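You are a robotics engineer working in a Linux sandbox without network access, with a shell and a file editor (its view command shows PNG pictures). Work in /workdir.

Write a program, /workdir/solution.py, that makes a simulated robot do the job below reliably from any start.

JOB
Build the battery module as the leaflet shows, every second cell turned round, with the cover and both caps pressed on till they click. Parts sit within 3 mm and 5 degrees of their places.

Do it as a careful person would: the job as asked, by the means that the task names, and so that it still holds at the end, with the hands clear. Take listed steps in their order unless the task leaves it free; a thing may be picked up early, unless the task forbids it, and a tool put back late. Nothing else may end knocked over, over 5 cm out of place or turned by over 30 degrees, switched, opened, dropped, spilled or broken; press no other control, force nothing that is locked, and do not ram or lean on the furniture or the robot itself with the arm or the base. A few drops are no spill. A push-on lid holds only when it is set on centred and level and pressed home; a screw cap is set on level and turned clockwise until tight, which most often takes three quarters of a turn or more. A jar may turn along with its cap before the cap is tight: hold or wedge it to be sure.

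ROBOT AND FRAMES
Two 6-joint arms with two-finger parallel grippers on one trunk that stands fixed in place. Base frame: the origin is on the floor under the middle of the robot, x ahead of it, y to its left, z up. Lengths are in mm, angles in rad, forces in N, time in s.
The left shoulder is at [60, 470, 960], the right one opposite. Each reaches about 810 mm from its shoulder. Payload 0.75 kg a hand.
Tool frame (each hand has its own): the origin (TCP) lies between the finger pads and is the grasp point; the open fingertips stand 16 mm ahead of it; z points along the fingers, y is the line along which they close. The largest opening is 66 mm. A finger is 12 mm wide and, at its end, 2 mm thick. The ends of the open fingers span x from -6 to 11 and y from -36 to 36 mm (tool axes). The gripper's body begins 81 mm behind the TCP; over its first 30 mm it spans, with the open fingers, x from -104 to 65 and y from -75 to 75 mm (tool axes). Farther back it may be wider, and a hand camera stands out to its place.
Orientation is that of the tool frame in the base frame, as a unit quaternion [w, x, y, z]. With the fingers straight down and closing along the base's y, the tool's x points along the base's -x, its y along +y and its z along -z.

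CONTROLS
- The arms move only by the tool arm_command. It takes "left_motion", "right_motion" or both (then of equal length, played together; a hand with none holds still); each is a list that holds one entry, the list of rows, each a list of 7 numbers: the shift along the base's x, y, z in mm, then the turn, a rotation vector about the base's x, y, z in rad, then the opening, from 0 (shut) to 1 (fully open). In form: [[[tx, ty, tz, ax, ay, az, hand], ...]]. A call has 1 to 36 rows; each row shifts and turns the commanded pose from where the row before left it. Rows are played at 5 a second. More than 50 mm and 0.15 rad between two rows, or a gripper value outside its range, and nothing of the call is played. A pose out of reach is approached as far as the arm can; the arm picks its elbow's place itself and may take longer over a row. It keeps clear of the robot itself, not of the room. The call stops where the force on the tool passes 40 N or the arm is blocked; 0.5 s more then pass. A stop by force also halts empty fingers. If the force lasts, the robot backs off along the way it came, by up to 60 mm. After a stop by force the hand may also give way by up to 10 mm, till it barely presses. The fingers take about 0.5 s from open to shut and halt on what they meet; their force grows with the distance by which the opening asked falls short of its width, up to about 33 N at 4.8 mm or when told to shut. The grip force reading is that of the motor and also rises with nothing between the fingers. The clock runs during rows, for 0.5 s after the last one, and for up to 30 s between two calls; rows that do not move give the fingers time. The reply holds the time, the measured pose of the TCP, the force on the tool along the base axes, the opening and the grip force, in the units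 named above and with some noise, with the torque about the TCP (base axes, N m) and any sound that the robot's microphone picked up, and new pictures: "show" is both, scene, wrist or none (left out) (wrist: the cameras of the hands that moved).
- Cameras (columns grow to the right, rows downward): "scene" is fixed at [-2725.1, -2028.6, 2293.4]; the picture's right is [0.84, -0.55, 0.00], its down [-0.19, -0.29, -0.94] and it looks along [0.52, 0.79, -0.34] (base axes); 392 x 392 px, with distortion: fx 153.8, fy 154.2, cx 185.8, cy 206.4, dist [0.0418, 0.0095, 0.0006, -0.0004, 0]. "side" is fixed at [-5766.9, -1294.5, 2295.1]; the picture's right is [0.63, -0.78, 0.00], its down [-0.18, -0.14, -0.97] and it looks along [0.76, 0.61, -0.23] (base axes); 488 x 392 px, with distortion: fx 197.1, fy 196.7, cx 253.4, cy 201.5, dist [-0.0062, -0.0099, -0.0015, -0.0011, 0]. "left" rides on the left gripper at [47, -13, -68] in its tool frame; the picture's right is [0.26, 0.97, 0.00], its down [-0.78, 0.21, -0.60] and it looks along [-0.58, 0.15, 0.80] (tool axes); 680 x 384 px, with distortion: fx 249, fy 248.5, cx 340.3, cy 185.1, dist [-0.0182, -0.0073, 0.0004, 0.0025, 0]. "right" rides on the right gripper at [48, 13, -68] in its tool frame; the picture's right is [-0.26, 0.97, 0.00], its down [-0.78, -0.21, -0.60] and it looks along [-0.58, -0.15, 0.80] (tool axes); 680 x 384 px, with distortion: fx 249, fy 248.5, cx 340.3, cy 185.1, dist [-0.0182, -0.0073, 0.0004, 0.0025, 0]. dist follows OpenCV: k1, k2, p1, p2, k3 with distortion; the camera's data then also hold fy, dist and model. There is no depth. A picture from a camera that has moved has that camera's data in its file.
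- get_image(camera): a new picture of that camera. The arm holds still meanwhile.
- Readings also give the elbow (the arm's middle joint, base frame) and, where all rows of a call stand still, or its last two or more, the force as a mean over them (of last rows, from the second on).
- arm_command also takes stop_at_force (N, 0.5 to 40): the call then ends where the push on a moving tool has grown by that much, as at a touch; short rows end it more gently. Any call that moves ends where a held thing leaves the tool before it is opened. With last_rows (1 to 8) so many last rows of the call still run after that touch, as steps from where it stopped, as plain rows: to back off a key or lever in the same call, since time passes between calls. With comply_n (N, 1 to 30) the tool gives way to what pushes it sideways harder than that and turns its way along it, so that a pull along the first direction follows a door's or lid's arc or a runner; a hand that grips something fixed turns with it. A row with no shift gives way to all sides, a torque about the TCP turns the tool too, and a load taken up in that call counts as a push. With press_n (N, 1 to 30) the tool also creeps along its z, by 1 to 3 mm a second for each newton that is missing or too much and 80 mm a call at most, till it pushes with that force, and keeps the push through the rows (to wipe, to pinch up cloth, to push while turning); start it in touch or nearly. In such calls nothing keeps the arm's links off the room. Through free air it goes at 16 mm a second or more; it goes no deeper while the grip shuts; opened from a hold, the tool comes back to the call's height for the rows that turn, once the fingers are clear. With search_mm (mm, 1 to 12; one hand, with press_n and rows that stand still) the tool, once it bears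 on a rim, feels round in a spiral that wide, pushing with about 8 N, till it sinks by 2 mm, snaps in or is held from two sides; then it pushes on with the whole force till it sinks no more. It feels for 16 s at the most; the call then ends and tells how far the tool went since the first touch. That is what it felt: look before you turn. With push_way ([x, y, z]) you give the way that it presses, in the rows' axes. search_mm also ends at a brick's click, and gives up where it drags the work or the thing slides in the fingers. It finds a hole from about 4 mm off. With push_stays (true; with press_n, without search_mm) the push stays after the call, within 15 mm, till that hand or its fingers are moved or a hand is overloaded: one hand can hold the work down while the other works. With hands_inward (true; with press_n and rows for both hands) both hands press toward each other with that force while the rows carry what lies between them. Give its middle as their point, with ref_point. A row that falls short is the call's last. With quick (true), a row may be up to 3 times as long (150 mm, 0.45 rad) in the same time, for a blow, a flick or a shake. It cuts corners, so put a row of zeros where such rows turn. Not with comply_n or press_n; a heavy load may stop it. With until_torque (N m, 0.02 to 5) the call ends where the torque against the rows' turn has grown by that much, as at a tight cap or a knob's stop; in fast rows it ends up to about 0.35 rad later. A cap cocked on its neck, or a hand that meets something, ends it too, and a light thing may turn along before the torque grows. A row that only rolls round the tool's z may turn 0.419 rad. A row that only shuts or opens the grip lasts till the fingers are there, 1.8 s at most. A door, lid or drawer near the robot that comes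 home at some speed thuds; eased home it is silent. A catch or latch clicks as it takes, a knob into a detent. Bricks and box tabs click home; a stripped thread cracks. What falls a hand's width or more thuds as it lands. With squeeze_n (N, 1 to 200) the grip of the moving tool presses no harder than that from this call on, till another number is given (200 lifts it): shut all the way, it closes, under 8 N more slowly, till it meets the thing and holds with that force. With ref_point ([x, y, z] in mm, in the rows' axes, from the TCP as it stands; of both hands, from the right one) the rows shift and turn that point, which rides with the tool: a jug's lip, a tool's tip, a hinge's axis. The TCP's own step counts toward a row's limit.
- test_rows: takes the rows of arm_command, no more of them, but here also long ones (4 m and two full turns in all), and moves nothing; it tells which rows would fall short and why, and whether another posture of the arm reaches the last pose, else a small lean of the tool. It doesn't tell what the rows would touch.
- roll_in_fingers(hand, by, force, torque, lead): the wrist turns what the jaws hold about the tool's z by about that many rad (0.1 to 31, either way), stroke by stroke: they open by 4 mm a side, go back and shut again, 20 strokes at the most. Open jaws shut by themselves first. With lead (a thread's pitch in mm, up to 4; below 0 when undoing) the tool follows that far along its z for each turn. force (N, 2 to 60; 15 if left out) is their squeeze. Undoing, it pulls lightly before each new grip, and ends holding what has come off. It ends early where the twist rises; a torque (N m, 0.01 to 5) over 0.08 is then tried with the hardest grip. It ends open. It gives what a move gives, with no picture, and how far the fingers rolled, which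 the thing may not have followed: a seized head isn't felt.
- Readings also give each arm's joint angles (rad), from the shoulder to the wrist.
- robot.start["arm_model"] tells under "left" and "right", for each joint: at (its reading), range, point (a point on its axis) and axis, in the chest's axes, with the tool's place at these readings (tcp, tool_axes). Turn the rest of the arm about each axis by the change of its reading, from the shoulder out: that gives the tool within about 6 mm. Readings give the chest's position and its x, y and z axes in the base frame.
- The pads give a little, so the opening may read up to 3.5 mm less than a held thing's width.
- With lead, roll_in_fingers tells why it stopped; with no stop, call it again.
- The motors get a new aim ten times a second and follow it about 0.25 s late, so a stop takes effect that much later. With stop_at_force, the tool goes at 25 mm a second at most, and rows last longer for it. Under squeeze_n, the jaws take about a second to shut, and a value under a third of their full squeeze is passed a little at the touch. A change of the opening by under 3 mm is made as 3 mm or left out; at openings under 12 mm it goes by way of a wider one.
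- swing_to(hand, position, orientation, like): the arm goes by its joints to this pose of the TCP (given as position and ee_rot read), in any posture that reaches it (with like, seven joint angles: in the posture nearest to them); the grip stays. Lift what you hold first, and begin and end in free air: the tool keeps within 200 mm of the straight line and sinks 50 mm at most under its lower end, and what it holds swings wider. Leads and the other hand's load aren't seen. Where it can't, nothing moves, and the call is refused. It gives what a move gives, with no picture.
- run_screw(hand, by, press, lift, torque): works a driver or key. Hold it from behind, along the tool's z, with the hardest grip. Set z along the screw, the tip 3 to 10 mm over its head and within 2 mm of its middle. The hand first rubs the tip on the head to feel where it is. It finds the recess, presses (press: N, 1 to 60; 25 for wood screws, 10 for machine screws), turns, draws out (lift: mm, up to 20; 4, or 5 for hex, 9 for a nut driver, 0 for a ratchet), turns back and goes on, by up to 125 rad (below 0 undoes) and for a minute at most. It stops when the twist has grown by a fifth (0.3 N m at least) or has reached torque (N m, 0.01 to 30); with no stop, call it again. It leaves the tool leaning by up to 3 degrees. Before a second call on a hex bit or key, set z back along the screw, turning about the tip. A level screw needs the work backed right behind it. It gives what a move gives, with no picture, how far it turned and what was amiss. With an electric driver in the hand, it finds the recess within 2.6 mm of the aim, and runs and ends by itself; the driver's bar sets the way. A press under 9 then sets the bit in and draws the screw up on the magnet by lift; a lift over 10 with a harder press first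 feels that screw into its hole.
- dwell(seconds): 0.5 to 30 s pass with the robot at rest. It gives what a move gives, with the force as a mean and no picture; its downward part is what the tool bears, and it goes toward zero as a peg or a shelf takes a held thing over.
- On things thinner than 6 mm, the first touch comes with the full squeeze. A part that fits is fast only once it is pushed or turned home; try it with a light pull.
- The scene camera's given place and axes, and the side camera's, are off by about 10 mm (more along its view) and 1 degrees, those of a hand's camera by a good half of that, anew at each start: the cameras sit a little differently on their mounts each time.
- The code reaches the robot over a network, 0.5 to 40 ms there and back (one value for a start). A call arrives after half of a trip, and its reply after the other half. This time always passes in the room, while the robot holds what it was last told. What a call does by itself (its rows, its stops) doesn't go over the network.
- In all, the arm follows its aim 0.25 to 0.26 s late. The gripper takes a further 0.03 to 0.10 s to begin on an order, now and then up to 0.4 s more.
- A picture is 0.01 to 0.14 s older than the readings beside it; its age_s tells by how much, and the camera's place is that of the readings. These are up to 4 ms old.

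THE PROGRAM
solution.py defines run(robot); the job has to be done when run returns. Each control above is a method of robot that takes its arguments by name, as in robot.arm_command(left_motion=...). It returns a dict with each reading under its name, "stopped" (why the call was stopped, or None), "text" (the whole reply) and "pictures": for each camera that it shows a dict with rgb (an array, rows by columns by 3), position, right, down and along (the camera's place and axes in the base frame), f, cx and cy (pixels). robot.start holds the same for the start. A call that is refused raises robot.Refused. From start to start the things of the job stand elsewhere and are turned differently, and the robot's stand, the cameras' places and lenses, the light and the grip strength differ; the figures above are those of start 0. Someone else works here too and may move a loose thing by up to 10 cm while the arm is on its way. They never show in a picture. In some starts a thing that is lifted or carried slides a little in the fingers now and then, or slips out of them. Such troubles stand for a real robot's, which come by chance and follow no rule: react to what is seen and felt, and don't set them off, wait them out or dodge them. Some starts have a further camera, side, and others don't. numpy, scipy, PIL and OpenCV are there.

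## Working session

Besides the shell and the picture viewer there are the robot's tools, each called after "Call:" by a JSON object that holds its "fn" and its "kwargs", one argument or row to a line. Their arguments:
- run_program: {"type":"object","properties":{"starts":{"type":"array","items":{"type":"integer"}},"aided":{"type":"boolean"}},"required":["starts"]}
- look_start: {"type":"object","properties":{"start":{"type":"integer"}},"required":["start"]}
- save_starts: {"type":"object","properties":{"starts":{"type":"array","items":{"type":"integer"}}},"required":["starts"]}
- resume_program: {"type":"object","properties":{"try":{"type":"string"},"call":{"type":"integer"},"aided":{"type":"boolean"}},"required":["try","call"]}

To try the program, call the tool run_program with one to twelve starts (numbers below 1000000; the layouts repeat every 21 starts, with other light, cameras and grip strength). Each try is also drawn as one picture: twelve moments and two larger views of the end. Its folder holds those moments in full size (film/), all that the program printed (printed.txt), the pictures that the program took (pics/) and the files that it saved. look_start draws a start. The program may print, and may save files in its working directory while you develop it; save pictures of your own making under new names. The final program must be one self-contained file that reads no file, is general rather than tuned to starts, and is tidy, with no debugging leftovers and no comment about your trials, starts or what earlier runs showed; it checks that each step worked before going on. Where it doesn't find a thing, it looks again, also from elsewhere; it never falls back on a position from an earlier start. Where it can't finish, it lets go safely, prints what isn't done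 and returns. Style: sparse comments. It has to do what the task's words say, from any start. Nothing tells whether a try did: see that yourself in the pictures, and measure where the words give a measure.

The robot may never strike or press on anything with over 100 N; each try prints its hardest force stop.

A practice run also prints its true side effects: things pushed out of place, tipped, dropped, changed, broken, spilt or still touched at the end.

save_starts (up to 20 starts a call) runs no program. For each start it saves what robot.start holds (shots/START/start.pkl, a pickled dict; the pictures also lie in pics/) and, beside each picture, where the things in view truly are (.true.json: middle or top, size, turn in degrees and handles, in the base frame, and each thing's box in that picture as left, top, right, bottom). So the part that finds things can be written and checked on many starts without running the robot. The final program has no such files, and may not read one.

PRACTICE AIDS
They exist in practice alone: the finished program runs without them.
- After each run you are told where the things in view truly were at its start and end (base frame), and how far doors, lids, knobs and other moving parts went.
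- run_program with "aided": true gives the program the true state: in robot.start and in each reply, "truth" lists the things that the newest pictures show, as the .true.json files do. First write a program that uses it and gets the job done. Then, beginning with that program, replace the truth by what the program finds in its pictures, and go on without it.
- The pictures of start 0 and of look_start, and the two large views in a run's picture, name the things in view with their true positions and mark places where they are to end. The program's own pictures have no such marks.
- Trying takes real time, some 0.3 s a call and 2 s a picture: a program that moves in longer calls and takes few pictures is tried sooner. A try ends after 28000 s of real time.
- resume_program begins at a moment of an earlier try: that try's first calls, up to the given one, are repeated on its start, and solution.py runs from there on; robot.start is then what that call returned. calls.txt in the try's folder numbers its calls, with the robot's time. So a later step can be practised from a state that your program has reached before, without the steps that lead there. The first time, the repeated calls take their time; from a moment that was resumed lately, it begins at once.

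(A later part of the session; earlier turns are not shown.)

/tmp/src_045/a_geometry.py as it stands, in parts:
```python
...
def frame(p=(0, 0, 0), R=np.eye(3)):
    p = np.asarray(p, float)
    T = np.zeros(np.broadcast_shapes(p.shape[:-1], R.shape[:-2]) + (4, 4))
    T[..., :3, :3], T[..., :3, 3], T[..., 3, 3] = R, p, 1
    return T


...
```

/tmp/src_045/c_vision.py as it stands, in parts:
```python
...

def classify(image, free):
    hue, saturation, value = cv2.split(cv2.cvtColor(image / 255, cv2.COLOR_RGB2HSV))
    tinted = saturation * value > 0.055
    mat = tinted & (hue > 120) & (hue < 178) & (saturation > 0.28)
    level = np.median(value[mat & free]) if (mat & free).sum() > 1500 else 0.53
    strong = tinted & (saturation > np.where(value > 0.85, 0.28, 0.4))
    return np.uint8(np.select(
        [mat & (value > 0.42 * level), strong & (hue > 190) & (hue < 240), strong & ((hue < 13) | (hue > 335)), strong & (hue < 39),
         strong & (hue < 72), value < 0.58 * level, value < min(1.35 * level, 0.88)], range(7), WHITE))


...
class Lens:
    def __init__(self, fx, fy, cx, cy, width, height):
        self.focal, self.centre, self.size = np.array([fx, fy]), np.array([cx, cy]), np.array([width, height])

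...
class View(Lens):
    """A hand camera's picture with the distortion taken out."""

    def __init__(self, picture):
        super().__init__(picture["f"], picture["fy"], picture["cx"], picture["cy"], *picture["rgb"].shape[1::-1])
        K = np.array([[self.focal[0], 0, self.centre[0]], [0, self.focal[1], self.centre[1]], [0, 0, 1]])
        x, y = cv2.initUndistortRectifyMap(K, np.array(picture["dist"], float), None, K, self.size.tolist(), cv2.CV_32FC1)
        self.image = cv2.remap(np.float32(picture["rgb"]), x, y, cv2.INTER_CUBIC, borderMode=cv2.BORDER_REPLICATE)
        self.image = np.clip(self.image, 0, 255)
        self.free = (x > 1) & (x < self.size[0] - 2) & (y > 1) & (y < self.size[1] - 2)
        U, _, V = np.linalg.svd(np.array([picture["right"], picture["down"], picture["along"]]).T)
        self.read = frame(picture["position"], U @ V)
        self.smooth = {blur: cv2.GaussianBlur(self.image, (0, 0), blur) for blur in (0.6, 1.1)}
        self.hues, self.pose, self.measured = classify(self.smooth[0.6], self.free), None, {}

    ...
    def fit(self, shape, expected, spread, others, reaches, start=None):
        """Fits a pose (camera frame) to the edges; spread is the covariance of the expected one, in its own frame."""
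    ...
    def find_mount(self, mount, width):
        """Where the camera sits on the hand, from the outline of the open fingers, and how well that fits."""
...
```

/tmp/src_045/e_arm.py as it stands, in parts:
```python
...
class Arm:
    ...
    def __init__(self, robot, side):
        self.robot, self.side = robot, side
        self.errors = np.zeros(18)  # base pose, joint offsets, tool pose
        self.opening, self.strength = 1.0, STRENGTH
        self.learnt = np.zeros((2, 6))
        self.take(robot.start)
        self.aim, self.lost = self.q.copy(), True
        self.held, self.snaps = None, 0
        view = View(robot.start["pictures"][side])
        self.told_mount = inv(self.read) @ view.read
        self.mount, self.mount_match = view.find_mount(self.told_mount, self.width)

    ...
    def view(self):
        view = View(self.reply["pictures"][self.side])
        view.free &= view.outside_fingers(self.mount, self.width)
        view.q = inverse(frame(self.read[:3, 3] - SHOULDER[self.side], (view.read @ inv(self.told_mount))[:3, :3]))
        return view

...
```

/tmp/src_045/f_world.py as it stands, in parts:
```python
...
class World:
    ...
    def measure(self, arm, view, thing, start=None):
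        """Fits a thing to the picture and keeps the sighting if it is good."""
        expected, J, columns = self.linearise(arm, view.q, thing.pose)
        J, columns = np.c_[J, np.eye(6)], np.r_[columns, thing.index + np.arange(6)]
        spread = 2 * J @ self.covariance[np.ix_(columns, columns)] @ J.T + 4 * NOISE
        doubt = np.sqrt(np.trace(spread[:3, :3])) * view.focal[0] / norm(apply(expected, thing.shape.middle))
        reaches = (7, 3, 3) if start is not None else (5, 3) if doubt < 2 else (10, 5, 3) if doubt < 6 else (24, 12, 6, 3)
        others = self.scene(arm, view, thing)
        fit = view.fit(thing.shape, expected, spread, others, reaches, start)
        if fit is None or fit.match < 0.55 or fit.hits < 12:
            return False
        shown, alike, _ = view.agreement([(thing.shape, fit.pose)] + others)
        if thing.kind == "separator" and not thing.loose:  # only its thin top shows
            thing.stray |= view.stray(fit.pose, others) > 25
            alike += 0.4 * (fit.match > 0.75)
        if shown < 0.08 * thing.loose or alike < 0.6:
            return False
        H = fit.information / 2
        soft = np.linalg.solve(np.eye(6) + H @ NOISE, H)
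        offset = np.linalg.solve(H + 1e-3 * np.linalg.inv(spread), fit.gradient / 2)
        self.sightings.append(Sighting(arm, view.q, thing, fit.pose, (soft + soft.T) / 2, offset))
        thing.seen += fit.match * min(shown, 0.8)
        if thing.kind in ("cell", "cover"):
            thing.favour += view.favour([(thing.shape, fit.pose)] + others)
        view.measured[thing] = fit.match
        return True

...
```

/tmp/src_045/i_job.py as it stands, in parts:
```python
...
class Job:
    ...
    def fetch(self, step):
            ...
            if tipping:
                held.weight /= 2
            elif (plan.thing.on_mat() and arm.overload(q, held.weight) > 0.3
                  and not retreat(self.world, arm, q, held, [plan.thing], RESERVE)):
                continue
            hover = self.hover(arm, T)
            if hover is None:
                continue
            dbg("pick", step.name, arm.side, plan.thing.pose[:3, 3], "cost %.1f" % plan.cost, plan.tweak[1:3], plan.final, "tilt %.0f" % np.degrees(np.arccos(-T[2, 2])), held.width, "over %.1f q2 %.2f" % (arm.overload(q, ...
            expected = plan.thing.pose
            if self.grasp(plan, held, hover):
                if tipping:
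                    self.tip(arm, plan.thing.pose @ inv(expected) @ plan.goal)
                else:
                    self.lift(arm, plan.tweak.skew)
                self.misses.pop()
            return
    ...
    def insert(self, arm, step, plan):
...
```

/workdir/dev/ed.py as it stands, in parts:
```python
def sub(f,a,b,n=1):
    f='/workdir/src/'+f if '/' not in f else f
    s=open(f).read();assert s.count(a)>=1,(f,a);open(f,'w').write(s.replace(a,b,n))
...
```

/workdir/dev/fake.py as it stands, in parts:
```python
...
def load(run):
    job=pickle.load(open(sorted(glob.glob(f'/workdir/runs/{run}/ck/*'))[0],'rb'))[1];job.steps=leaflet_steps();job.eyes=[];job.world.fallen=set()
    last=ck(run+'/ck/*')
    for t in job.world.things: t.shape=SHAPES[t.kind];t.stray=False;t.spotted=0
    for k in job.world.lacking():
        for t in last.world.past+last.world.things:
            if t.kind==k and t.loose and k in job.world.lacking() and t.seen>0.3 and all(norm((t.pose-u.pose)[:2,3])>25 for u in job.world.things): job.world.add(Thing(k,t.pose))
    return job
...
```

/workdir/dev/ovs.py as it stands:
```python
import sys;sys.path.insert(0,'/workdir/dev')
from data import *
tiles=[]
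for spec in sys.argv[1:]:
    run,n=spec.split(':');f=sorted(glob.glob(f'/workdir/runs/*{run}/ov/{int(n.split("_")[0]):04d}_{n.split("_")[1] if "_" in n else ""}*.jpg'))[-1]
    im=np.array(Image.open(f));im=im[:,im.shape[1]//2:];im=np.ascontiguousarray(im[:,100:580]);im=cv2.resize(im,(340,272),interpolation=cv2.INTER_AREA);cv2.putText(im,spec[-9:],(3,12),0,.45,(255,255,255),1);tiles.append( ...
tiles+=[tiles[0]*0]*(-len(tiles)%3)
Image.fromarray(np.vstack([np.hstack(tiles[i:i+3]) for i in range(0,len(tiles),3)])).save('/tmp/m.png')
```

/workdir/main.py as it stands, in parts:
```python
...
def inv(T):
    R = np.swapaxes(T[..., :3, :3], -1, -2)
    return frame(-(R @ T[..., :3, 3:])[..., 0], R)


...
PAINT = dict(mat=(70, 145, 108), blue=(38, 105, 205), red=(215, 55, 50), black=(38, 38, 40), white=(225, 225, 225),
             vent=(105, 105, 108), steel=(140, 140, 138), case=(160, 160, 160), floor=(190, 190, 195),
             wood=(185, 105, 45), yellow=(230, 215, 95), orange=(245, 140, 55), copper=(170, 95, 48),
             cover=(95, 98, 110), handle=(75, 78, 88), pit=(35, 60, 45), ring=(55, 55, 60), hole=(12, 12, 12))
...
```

```bash
cd /workdir/dev; cat > cast2.py <<'E'
from data import *
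rows=[]
for d in sorted(glob.glob('/workdir/shots/*')):
    st=pickle.load(open(d+'/start.pkl','rb'))
    for s in('left','right'):
        v=View(st['pictures'][s]);im=np.float32(st['pictures'][s]['rgb']);h,sa,val=cv2.split(cv2.cvtColor(cv2.GaussianBlur(im,(0,0),1)/255,cv2.COLOR_RGB2HSV))
        m=(h>105)&(h<190)&(sa>0.3)&(val>0.2);c=np.median(im[m],0);m2=cv2.erode(np.uint8(m),np.ones((9,9)))>0
        noise=(im-cv2.GaussianBlur(im,(0,0),1.5))[m2][:,1].std()
        g=cv2.GaussianBlur(im[...,1],(0,0),.5);gr=np.hypot(cv2.Sobel(g,-1,1,0),cv2.Sobel(g,-1,0,1))/8;g2=cv2.GaussianBlur(g,(0,0),2);gr2=np.hypot(cv2.Sobel(g2,-1,1,0),cv2.Sobel(g2,-1,0,1))/8
        sharp=np.percentile(gr,99.7)/np.percentile(gr2,99.7)
        read=frame(st[s+'_position'],Rotation.from_quat(np.roll(st[s+'_ee_rot'],-1)).as_matrix())
        _,match=v.find_mount(inv(read)@v.read,st[s+'_width'])
        rows.append((int(d.split('/')[-1]),s=='right',m.sum(),c[0]/c[1],c[2]/c[1],c[2]/c[0],c[1],noise,sharp,match,np.median(h[m])))
a=np.array(rows);np.save('/tmp/cast2.npy',a);np.set_printoptions(precision=2,suppress=True,linewidth=170)
for k,n in enumerate('count R/G B/G B/R G noise sharp mount hue'.split(),2):
    o=np.argsort(a[:,k]);print(n,np.percentile(a[:,k],[0,5,25,50,75,95,100]),'low',[f"{int(a[i,0])}{'LR'[int(a[i,1])]}" for i in o[:3]],'high',[f"{int(a[i,0])}{'LR'[int(a[i,1])]}" for i in o[::-1][:4]])
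print('tint',np.percentile(np.sqrt(a[:,3]*a[:,4]),[0,5,50,95,100]))
E
time python3 cast2.py
```

```text
count [ 47921.    83790.5   95863.   101982.   107642.75 120250.85 127460.  ] low ['5004R', '5015R', '5036R'] high ['5014L', '5012L', '5039L', '17L']
R/G [0.43 0.49 0.51 0.53 0.54 0.56 0.63] low ['2107R', '5028L', '15L'] high ['5014R', '5033R', '5050R', '5015R']
B/G [0.71 0.73 0.77 0.78 0.8  0.83 0.95] low ['5011L', '5025L', '5011R'] high ['5014R', '2107R', '7R', '5028L']
B/R [1.26 1.35 1.43 1.49 1.55 1.66 2.08] low ['5015R', '5001R', '5033R'] high ['2107R', '5028L', '20R', '5008L']
G [110. 121. 137. 146. 156. 177. 255.] low ['3L', '5004L', '5041L'] high ['5014R', '13R', '1L', '5043R']
noise [0.65 0.76 0.94 1.26 1.75 2.22 2.28] low ['5054L', '7L', '5014L'] high ['5015R', '5007L', '5047R', '5042L']
sharp [1.71 1.76 1.9  2.04 2.16 2.32 2.44] low ['19L', '12R', '5055R'] high ['5027R', '2107L', '6R', '5031R']
mount [0.89 0.91 0.95 0.97 0.99 1.   1.  ] low ['2107R', '5008L', '5024L'] high ['9L', '5056R', '5051R', '5046R']
hue [141.59 145.7  149.92 152.69 154.99 159.71 171.36] low ['5011L', '5015R', '5011R'] high ['5014R', '2107R', '5028L', '5016R']
tint [0.61 0.62 0.64 0.67 0.77]
real	0m12.002s
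user	0m12.214s
sys	0m0.623s
```

```bash
cd /workdir/dev; python3 - <<'E'
from data import *
C=np.uint8([(0,140,0),(0,0,255),(255,0,0),(255,128,0),(255,255,0),(0,0,0),(128,128,128),(255,255,255)]);t=[]
a=np.load('/tmp/cast2.npy');o=np.argsort(-a[:,6]);print([(int(a[i,0]),int(a[i,1]),int(a[i,6])) for i in o[:8]]);o=np.argsort(-a[:,5]);print([(int(a[i,0]),int(a[i,1]),round(a[i,5],2)) for i in o[:6]])
for n,s in ((5014,'right'),(5014,'left'),(13,'right'),(2107,'right')):
    v=View(pickle.load(open(f'/workdir/shots/{n}/start.pkl','rb'))['pictures'][s])
    t.append(np.vstack([cv2.resize(np.ascontiguousarray(a[::-1,::-1]),(300,170),interpolation=cv2.INTER_AREA) for a in (np.uint8(v.image),C[v.hues])]))
Image.fromarray(np.hstack(t)).save('/tmp/m.png')
E
```

```text
[(5014, 1, 255), (13, 1, 219), (1, 0, 188), (5043, 1, 184), (17, 1, 179), (5027, 1, 179), (5052, 1, 178), (5046, 1, 178)]
[(2107, 1, np.float64(2.08)), (5028, 0, np.float64(1.97)), (20, 1, np.float64(1.73)), (5008, 0, np.float64(1.72)), (5016, 1, np.float64(1.7)), (15, 0, np.float64(1.7))]
```

View /tmp/m.png

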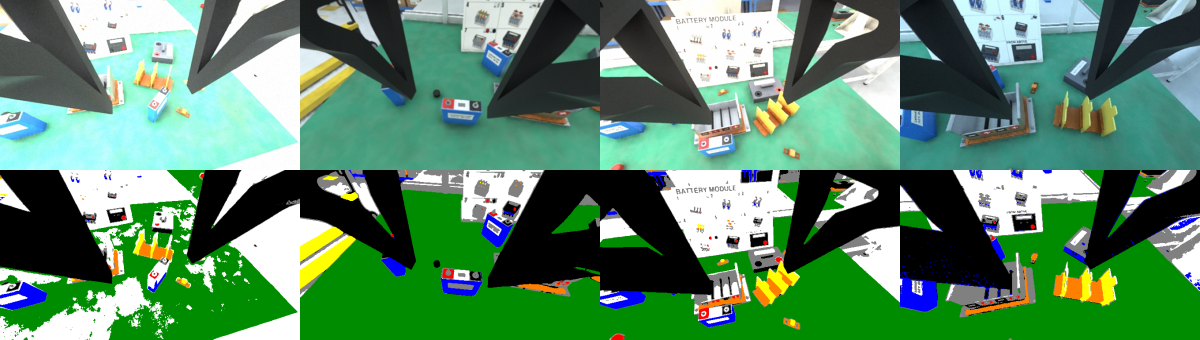

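```bash
cd /workdir/dev; python3 - <<'E'
from data import *
import json
for run in ('006_start13','045_start2107','044_start2018'):
  for s in('left','right'):
    out=[]
    fs=sorted(glob.glob(f'/workdir/runs/{run}/pics/*_{s}.png'))
    for f in fs[::max(len(fs)//14,1)]:
        im=np.float32(Image.open(f).convert('RGB'));h,sa,val=cv2.split(cv2.cvtColor(cv2.GaussianBlur(im,(0,0),1)/255,cv2.COLOR_RGB2HSV))
        m=(h>105)&(h<190)&(sa>0.3)&(val>0.2)
        if m.sum()>3000: c=np.median(im[m],0);out.append('%.0f/%.2f(%.0f)'%(c[1],c[2]/c[0],im.mean()))
    print(run,s,*out)
print(json.load(open('/workdir/shots/5014/pics/000_right.json')).keys() if os.path.exists('/workdir/shots/5014/pics/000_right.json') else os.listdir('/workdir/shots/5014/pics'))
print({k:v for k,v in pickle.load(open('/workdir/shots/5014/start.pkl','rb'))['pictures']['right'].items() if k!='rgb'})
E
```

```text
006_start13 left 132/1.40(90) 143/1.44(95) 146/1.43(102) 153/1.38(107) 160/1.44(108) 120/1.43(83) 156/1.43(102) 164/1.40(110) 127/1.40(85) 139/1.39(102) 162/1.39(107) 152/1.40(99) 139/1.37(89) 121/1.38(89) 120/1.37(86) 125/1.38(96)
006_start13 right 219/1.42(151) 202/1.46(147) 208/1.43(135) 242/1.48(140) 185/1.48(124) 193/1.48(130) 228/1.46(134) 245/1.48(141) 213/1.42(138) 230/1.45(142) 235/1.42(142) 165/1.42(124) 175/1.42(122) 186/1.43(125) 174/1.44(112) 206/1.44(124) 158/1.42(123) 206/1.39(125) 216/1.37(135) 221/1.38(134) 219/1.36(140)
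045_start2107 left 128/1.58(97) 141/1.56(142) 151/1.58(121) 147/1.57(112) 153/1.57(114) 156/1.58(130) 152/1.58(137) 144/1.58(101) 155/1.56(105) 150/1.56(93) 165/1.55(83) 127/1.61(78) 159/1.57(92) 150/1.58(78)
045_start2107 right 139/2.08(103) 169/2.15(108) 159/2.06(95) 158/2.06(91) 163/2.10(96) 171/2.07(110) 170/2.00(118) 178/2.08(99) 168/2.13(105) 137/2.10(84) 155/2.06(106) 152/2.14(83) 168/2.05(115) 155/2.06(105) 153/2.03(119)
044_start2018 left 135/1.53(98) 124/1.53(89) 144/1.53(100) 122/1.55(100) 143/1.54(90) 145/1.53(86) 144/1.54(83) 135/1.53(81) 148/1.53(117) 144/1.54(70) 149/1.49(88) 132/1.46(90) 143/1.48(102) 140/1.43(97) 136/1.48(72)
044_start2018 right 156/1.45(110) 152/1.49(100) 149/1.50(106) 138/1.49(72) 159/1.48(112) 153/1.57(80) 166/1.43(102) 147/1.46(107) 147/1.47(83) 148/1.47(85) 132/1.44(78) 151/1.54(88) 152/1.47(79) 150/1.55(90) 159/1.51(82) 124/1.48(88) 144/1.47(86)
dict_keys(['position', 'right', 'down', 'along', 'f', 'cx', 'cy', 'fy', 'dist', 'model', 'age_s'])
{'position': array([ 272.3, -140.2, 1127.6]), 'right': array([ 0.26,  0.97, -0.01]), 'down': array([ 0.78, -0.2 ,  0.59]), 'along': array([ 0.57, -0.16, -0.81]), 'f': 249.0, 'cx': 340.3, 'cy': 185.1, 'fy': 248.5, 'dist': array([-0.02, -0.01,  0.  ,  0.  ,  0.  ]), 'model': 'radial', 'age_s': 0.092}
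```

```bash
cd /workdir/dev; cat > /tmp/e1.py <<'E'
import sys;sys.path.insert(0,'/workdir/dev')
from ed import *
sub('c_vision.py','def classify(image, free):','''def white_balance(rgb):
    """Gains that take a camera's colour cast out, going by the mat."""
    hue, saturation, value = cv2.split(cv2.cvtColor(np.float32(rgb) / 255, cv2.COLOR_RGB2HSV))
    mat = (hue > 105) & (hue < 190) & (saturation > 0.3) & (value > 0.2)
    red, _, blue = np.median(rgb[mat], 0) if mat.sum() > 5000 else PAINT["mat"]
    return np.float32(np.clip(blue / red / 1.49, 0.6, 1.7) ** np.array([0.5, 0, -0.5]))


def classify(image, free):''')
sub('c_vision.py','def __init__(self, picture):','def __init__(self, picture, gains=1):')
sub('c_vision.py','np.clip(self.image, 0, 255)','np.clip(self.image * gains, 0, 255)')
sub('e_arm.py','''        view = View(robot.start["pictures"][side])
''','''        self.gains = white_balance(robot.start["pictures"][side]["rgb"])
        view = View(robot.start["pictures"][side], self.gains)
''')
sub('e_arm.py','View(self.reply["pictures"][self.side])','View(self.reply["pictures"][self.side], self.gains)')
sub('f_world.py','''        if shown < 0.08 * thing.loose or alike < 0.6:''','''        if shown < 0.08 * thing.loose or alike + max(fit.match - 0.75, 0) * (fit.hits > 40) < 0.6:''')
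sub('i_job.py','np.degrees(np.arccos(-T[2, 2])), held.width','np.degrees(np.arccos(min(-T[2, 2], 1))), held.width')
E
python3 /tmp/e1.py; python3 build.py; grep -n "import main\|from main" data.py shim.py; echo "import main as _m;_m.Arm.gains=1" >> data.py; awk '$1>=205 && $1<=346' ../runs/045_start2106/log.txt | cut -c1-150 | grep -v "==\|at pick\|inspect"; echo; awk '$1>=236 && $1<=300' ../runs/045_start2113/log.txt | cut -c1-150 | grep -v "==\|at pick\|inspect"
```

```text
data.py:4:from main import *
data.py:23:    import main
data.py:36:    from main import SIGN,frame,Rotation,chain,SHOULDER,rotvec
shim.py:5:import main
shim.py:6:from main import *
206 gate 56 (0.0 0.0) True [0.6 0.4 2.0 | 0.2 -0.3 0.0] [1.5 0.8 -5.7 | 0.6 -0.7 0.2]
209 snug [1.5 -0.3 -3.1 | 0.4 -0.5 0.1]
210 gate 18 (0.0 0.0) True [0.7 -1.3 3.0 | -0.1 -0.2 0.0] [2.3 0.4 -8.1 | 0.7 -0.7 0.0]
210 end [2.2 1.1 10.0 | 1.9 -0.7 0.0] (-0.8 -1.7 -3.6)
214 placed 0.70 0.29 0.01 0.07 true (-1.0 -0.5 0.0)
214 pick separator 1 right (485.2 -249.4 746.0) cost 2.4 0 8 True tilt 50 3 over 0.0 q2 2.15 
222 width 2.00 [0.7 -0.7 0.9 | -0.4 0.1 0.1]
223 grip 0.93 135 [0.3 -0.3 0.6 | -0.3 -0.2 -0.5] 2.00
223 place separator 1 (507.6 -15.8 773.1) cost 0.6 14 True over 0.0 q2 1.04
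224   # arm_command 
224 TROUBLE INJECTED: the held thing left the tool
224 DROPPED separator (486.3 -246.2 797.5)
228 hunt separator (505.0 -240.0) True
228 pick separator 1 right (490.1 -309.1 746.0) cost 2.7 0 8 True tilt 55 3 over 0.0 q2 2.30 
232 TROUBLE the separator does not show as expected
232 pick separator 1 right (489.7 -308.7 746.1) cost 2.8 0 8 True tilt 55 3 over 0.0 q2 2.31 
244 width 15.40 [2.3 -2.0 6.2 | -1.2 -0.6 -0.1]
249 hunt separator (370.0 -315.0) True
249 TROUBLE missed the separator
249 pick separator 1 right (495.0 -368.8 746.0) cost 3.1 0 8 True tilt 55 3 over 0.0 q2 2.37 
256 TROUBLE the separator does not show as expected
256 pick separator 1 right (470.4 -377.1 746.0) cost 3.4 0 8 True tilt 60 3 over 0.0 q2 2.48 
265 width 2.00 [-1.2 -0.1 -0.7 | -0.1 -0.0 -0.3]
266 grip 0.98 141 [-0.3 0.3 -0.1 | 0.2 0.0 -0.6] 2.00
266 place separator 1 (508.0 -15.8 773.1) cost 0.6 20 True over 0.0 q2 1.17
268 grip 0.94 137 [0.0 -0.3 -0.0 | -0.2 -0.0 -0.2] 2.00
271 gate 76.50 (0.0 0.0) True [0.3 0.5 2.4 | 0.0 0.3 -0.0] [-1.8 -1.2 -7.9 | -0.9 0.8 -0.0]
275 gate 36 (0.0 0.0) True [0.0 0.8 4.2 | 0.0 0.1 -0.1] [-1.4 -1.0 -7.1 | -0.7 0.5 -0.1]
276 end [-0.3 -0.2 18.4 | -0.2 0.1 0.2] (-0.7 0.4 -1.9)
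280 placed 0.15 0.61 0.01 -0.19 true (-1.0 0.0 0.0)
280 pick separator 2 right (388.7 -223.0 741.5) cost 7.0 0 3 True tilt 50 24 over 0.0 q2 2.11 LYING
289 width 22.90 [1.6 -0.3 -1.0 | -0.1 -0.2 0.2]
290   # arm_command 
290 TROUBLE INJECTED: the held thing left the tool
290 DROPPED separator (385.6 -222.7 781.4)
293 hunt separator (360.0 -285.0) True
293 pick separator 2 right (484.8 -315.9 745.9) cost 2.1 0 8 True tilt 30 3 over 0.0 q2 2.05 
301 width 2.00 [-0.3 -0.1 -0.5 | 0.2 -0.1 0.2]
302 slip? 0.75 0.83
302 grip 0.83 78 [-1.2 -1.2 -10.9 | -0.5 0.7 -0.0] 2.00
302 place separator 2 (508.1 -48.4 773.2) cost 1.1 0 True over 0.0 q2 0.85
305 slip? 0.53 0.95
305 grip 0.95 136 [-8.8 1.0 9.0 | 0.9 -0.3 0.2] 2.00
308 gate 76.50 (0.0 0.0) True [0.2 -0.2 3.9 | 0.0 0.0 0.2] [-0.3 -1.3 -3.1 | -0.5 0.4 0.1]
309 grip 0.95 138 [0.1 -0.1 0.0 | -0.1 -0.1 0.1] 2.00
317 gate 76.50 (0.0 1.0) True [0.5 1.0 2.4 | 0.1 -0.0 0.2] [-0.8 0.1 -2.6 | -0.1 0.3 -0.0]
318 grip 0.97 140 [-0.0 0.0 0.0 | -0.0 -0.0 0.0] 2.00
322 gate 76.50 (0.0 -1.5) True [1.1 -0.8 2.9 | 0.1 -0.0 0.3] [-0.1 -3.0 -3.6 | -0.6 0.4 0.0]
330 gate 36 (0.0 0.0) False [9.5 6.5 35.8 | 2.4 -3.3 0.4] [10.8 8.8 35.6 | 2.1 -3.9 0.8]
331 slip? 0.12 0.86
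331 grip 0.86 125 [-9.7 -8.7 4.1 | -6.9 6.3 -1.5] 3.20
339 gate 36 (-0.5 0.0) False [3.7 -1.8 4.8 | 0.2 -0.2 -0.4] [1.2 -4.6 -8.1 | -0.7 0.7 -0.3]
340 end [2.0 -0.5 4.6 | -0.3 -0.6 0.2] (1.2 0.8 5.5)
344 placed 0.40 1.06 0.01 0.54 true (1.0 0.0 0.0)
346 TROUBLE no way to pick the separator

242 width 2.10 [0.1 0.1 -0.3 | 0.1 -0.0 0.1]
243 grip 0.90 121 [0.2 0.3 -0.1 | 0.3 -0.1 0.2] 2.10
243 place separator 3 (455.1 -135.6 773.2) cost 0.4 14 True over 0.0 q2 1.08
244   # arm_command 
244 TROUBLE INJECTED: the held thing left the tool
244 DROPPED separator (432.5 -315.0 835.6)
247 hunt separator (380.0 -375.0) True
249 hunt separator (740.0 -315.0) True
251 hunt separator (740.0 -315.0) True
253 hunt separator (315.0 -225.0) True
255 hunt separator (380.0 -375.0) True
257 hunt separator (740.0 -315.0) True
259 hunt separator (740.0 -315.0) True
261 hunt separator (740.0 -180.0) True
264 hunt separator (625.0 -710.0) True
266 hunt separator (740.0 -320.0) True
268 hunt separator (745.0 -135.0) True
270 hunt separator (380.0 -245.0) True
270 pick separator 3 right (418.6 -315.7 769.0) cost 0.4 0 8 True tilt 24 3 over 0.0 q2 1.97 LYING
284 TROUBLE the hand does not get to the separator
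285 pick separator 3 right (418.5 -315.8 768.9) cost 0.5 0 8 True tilt 22 3 over 0.0 q2 1.84 LYING
291 TROUBLE the separator does not show as expected
293 TROUBLE no way to pick the separator
295 hunt separator (360.0 -390.0) True
297 hunt separator (740.0 -315.0) True
299 hunt separator (740.0 -315.0) True
```

```bash
cd /workdir/dev; ls ../runs/045_start2106/ov | grep -E "^02[2-5].*jpg" | tr '\n' ' '; ls ../runs/045_start2113/ov | grep -E "^02[4-9].*jpg" | tr '\n' ' '; python3 ovs.py 045_start2106:228 045_start2106:232 045_start2106:346 045_start2113:247 045_start2113:270 045_start2113:293
```

```text
0223_grip.jpg 0228_see.jpg 0232_see.jpg 0235_see.jpg 0249_see.jpg 0253_see.jpg 0256_see.jpg 0243_grip.jpg 0247_see.jpg 0249_see.jpg 0251_see.jpg 0253_see.jpg 0255_see.jpg 0257_see.jpg 0259_see.jpg 0261_see.jpg 0264_see.jpg 0266_see.jpg 0268_see.jpg 0270_see.jpg 0273_see.jpg 0289_see.jpg 0291_see.jpg 0293_see.jpg 0295_see.jpg 0297_see.jpg 0299_see.jpg 
```

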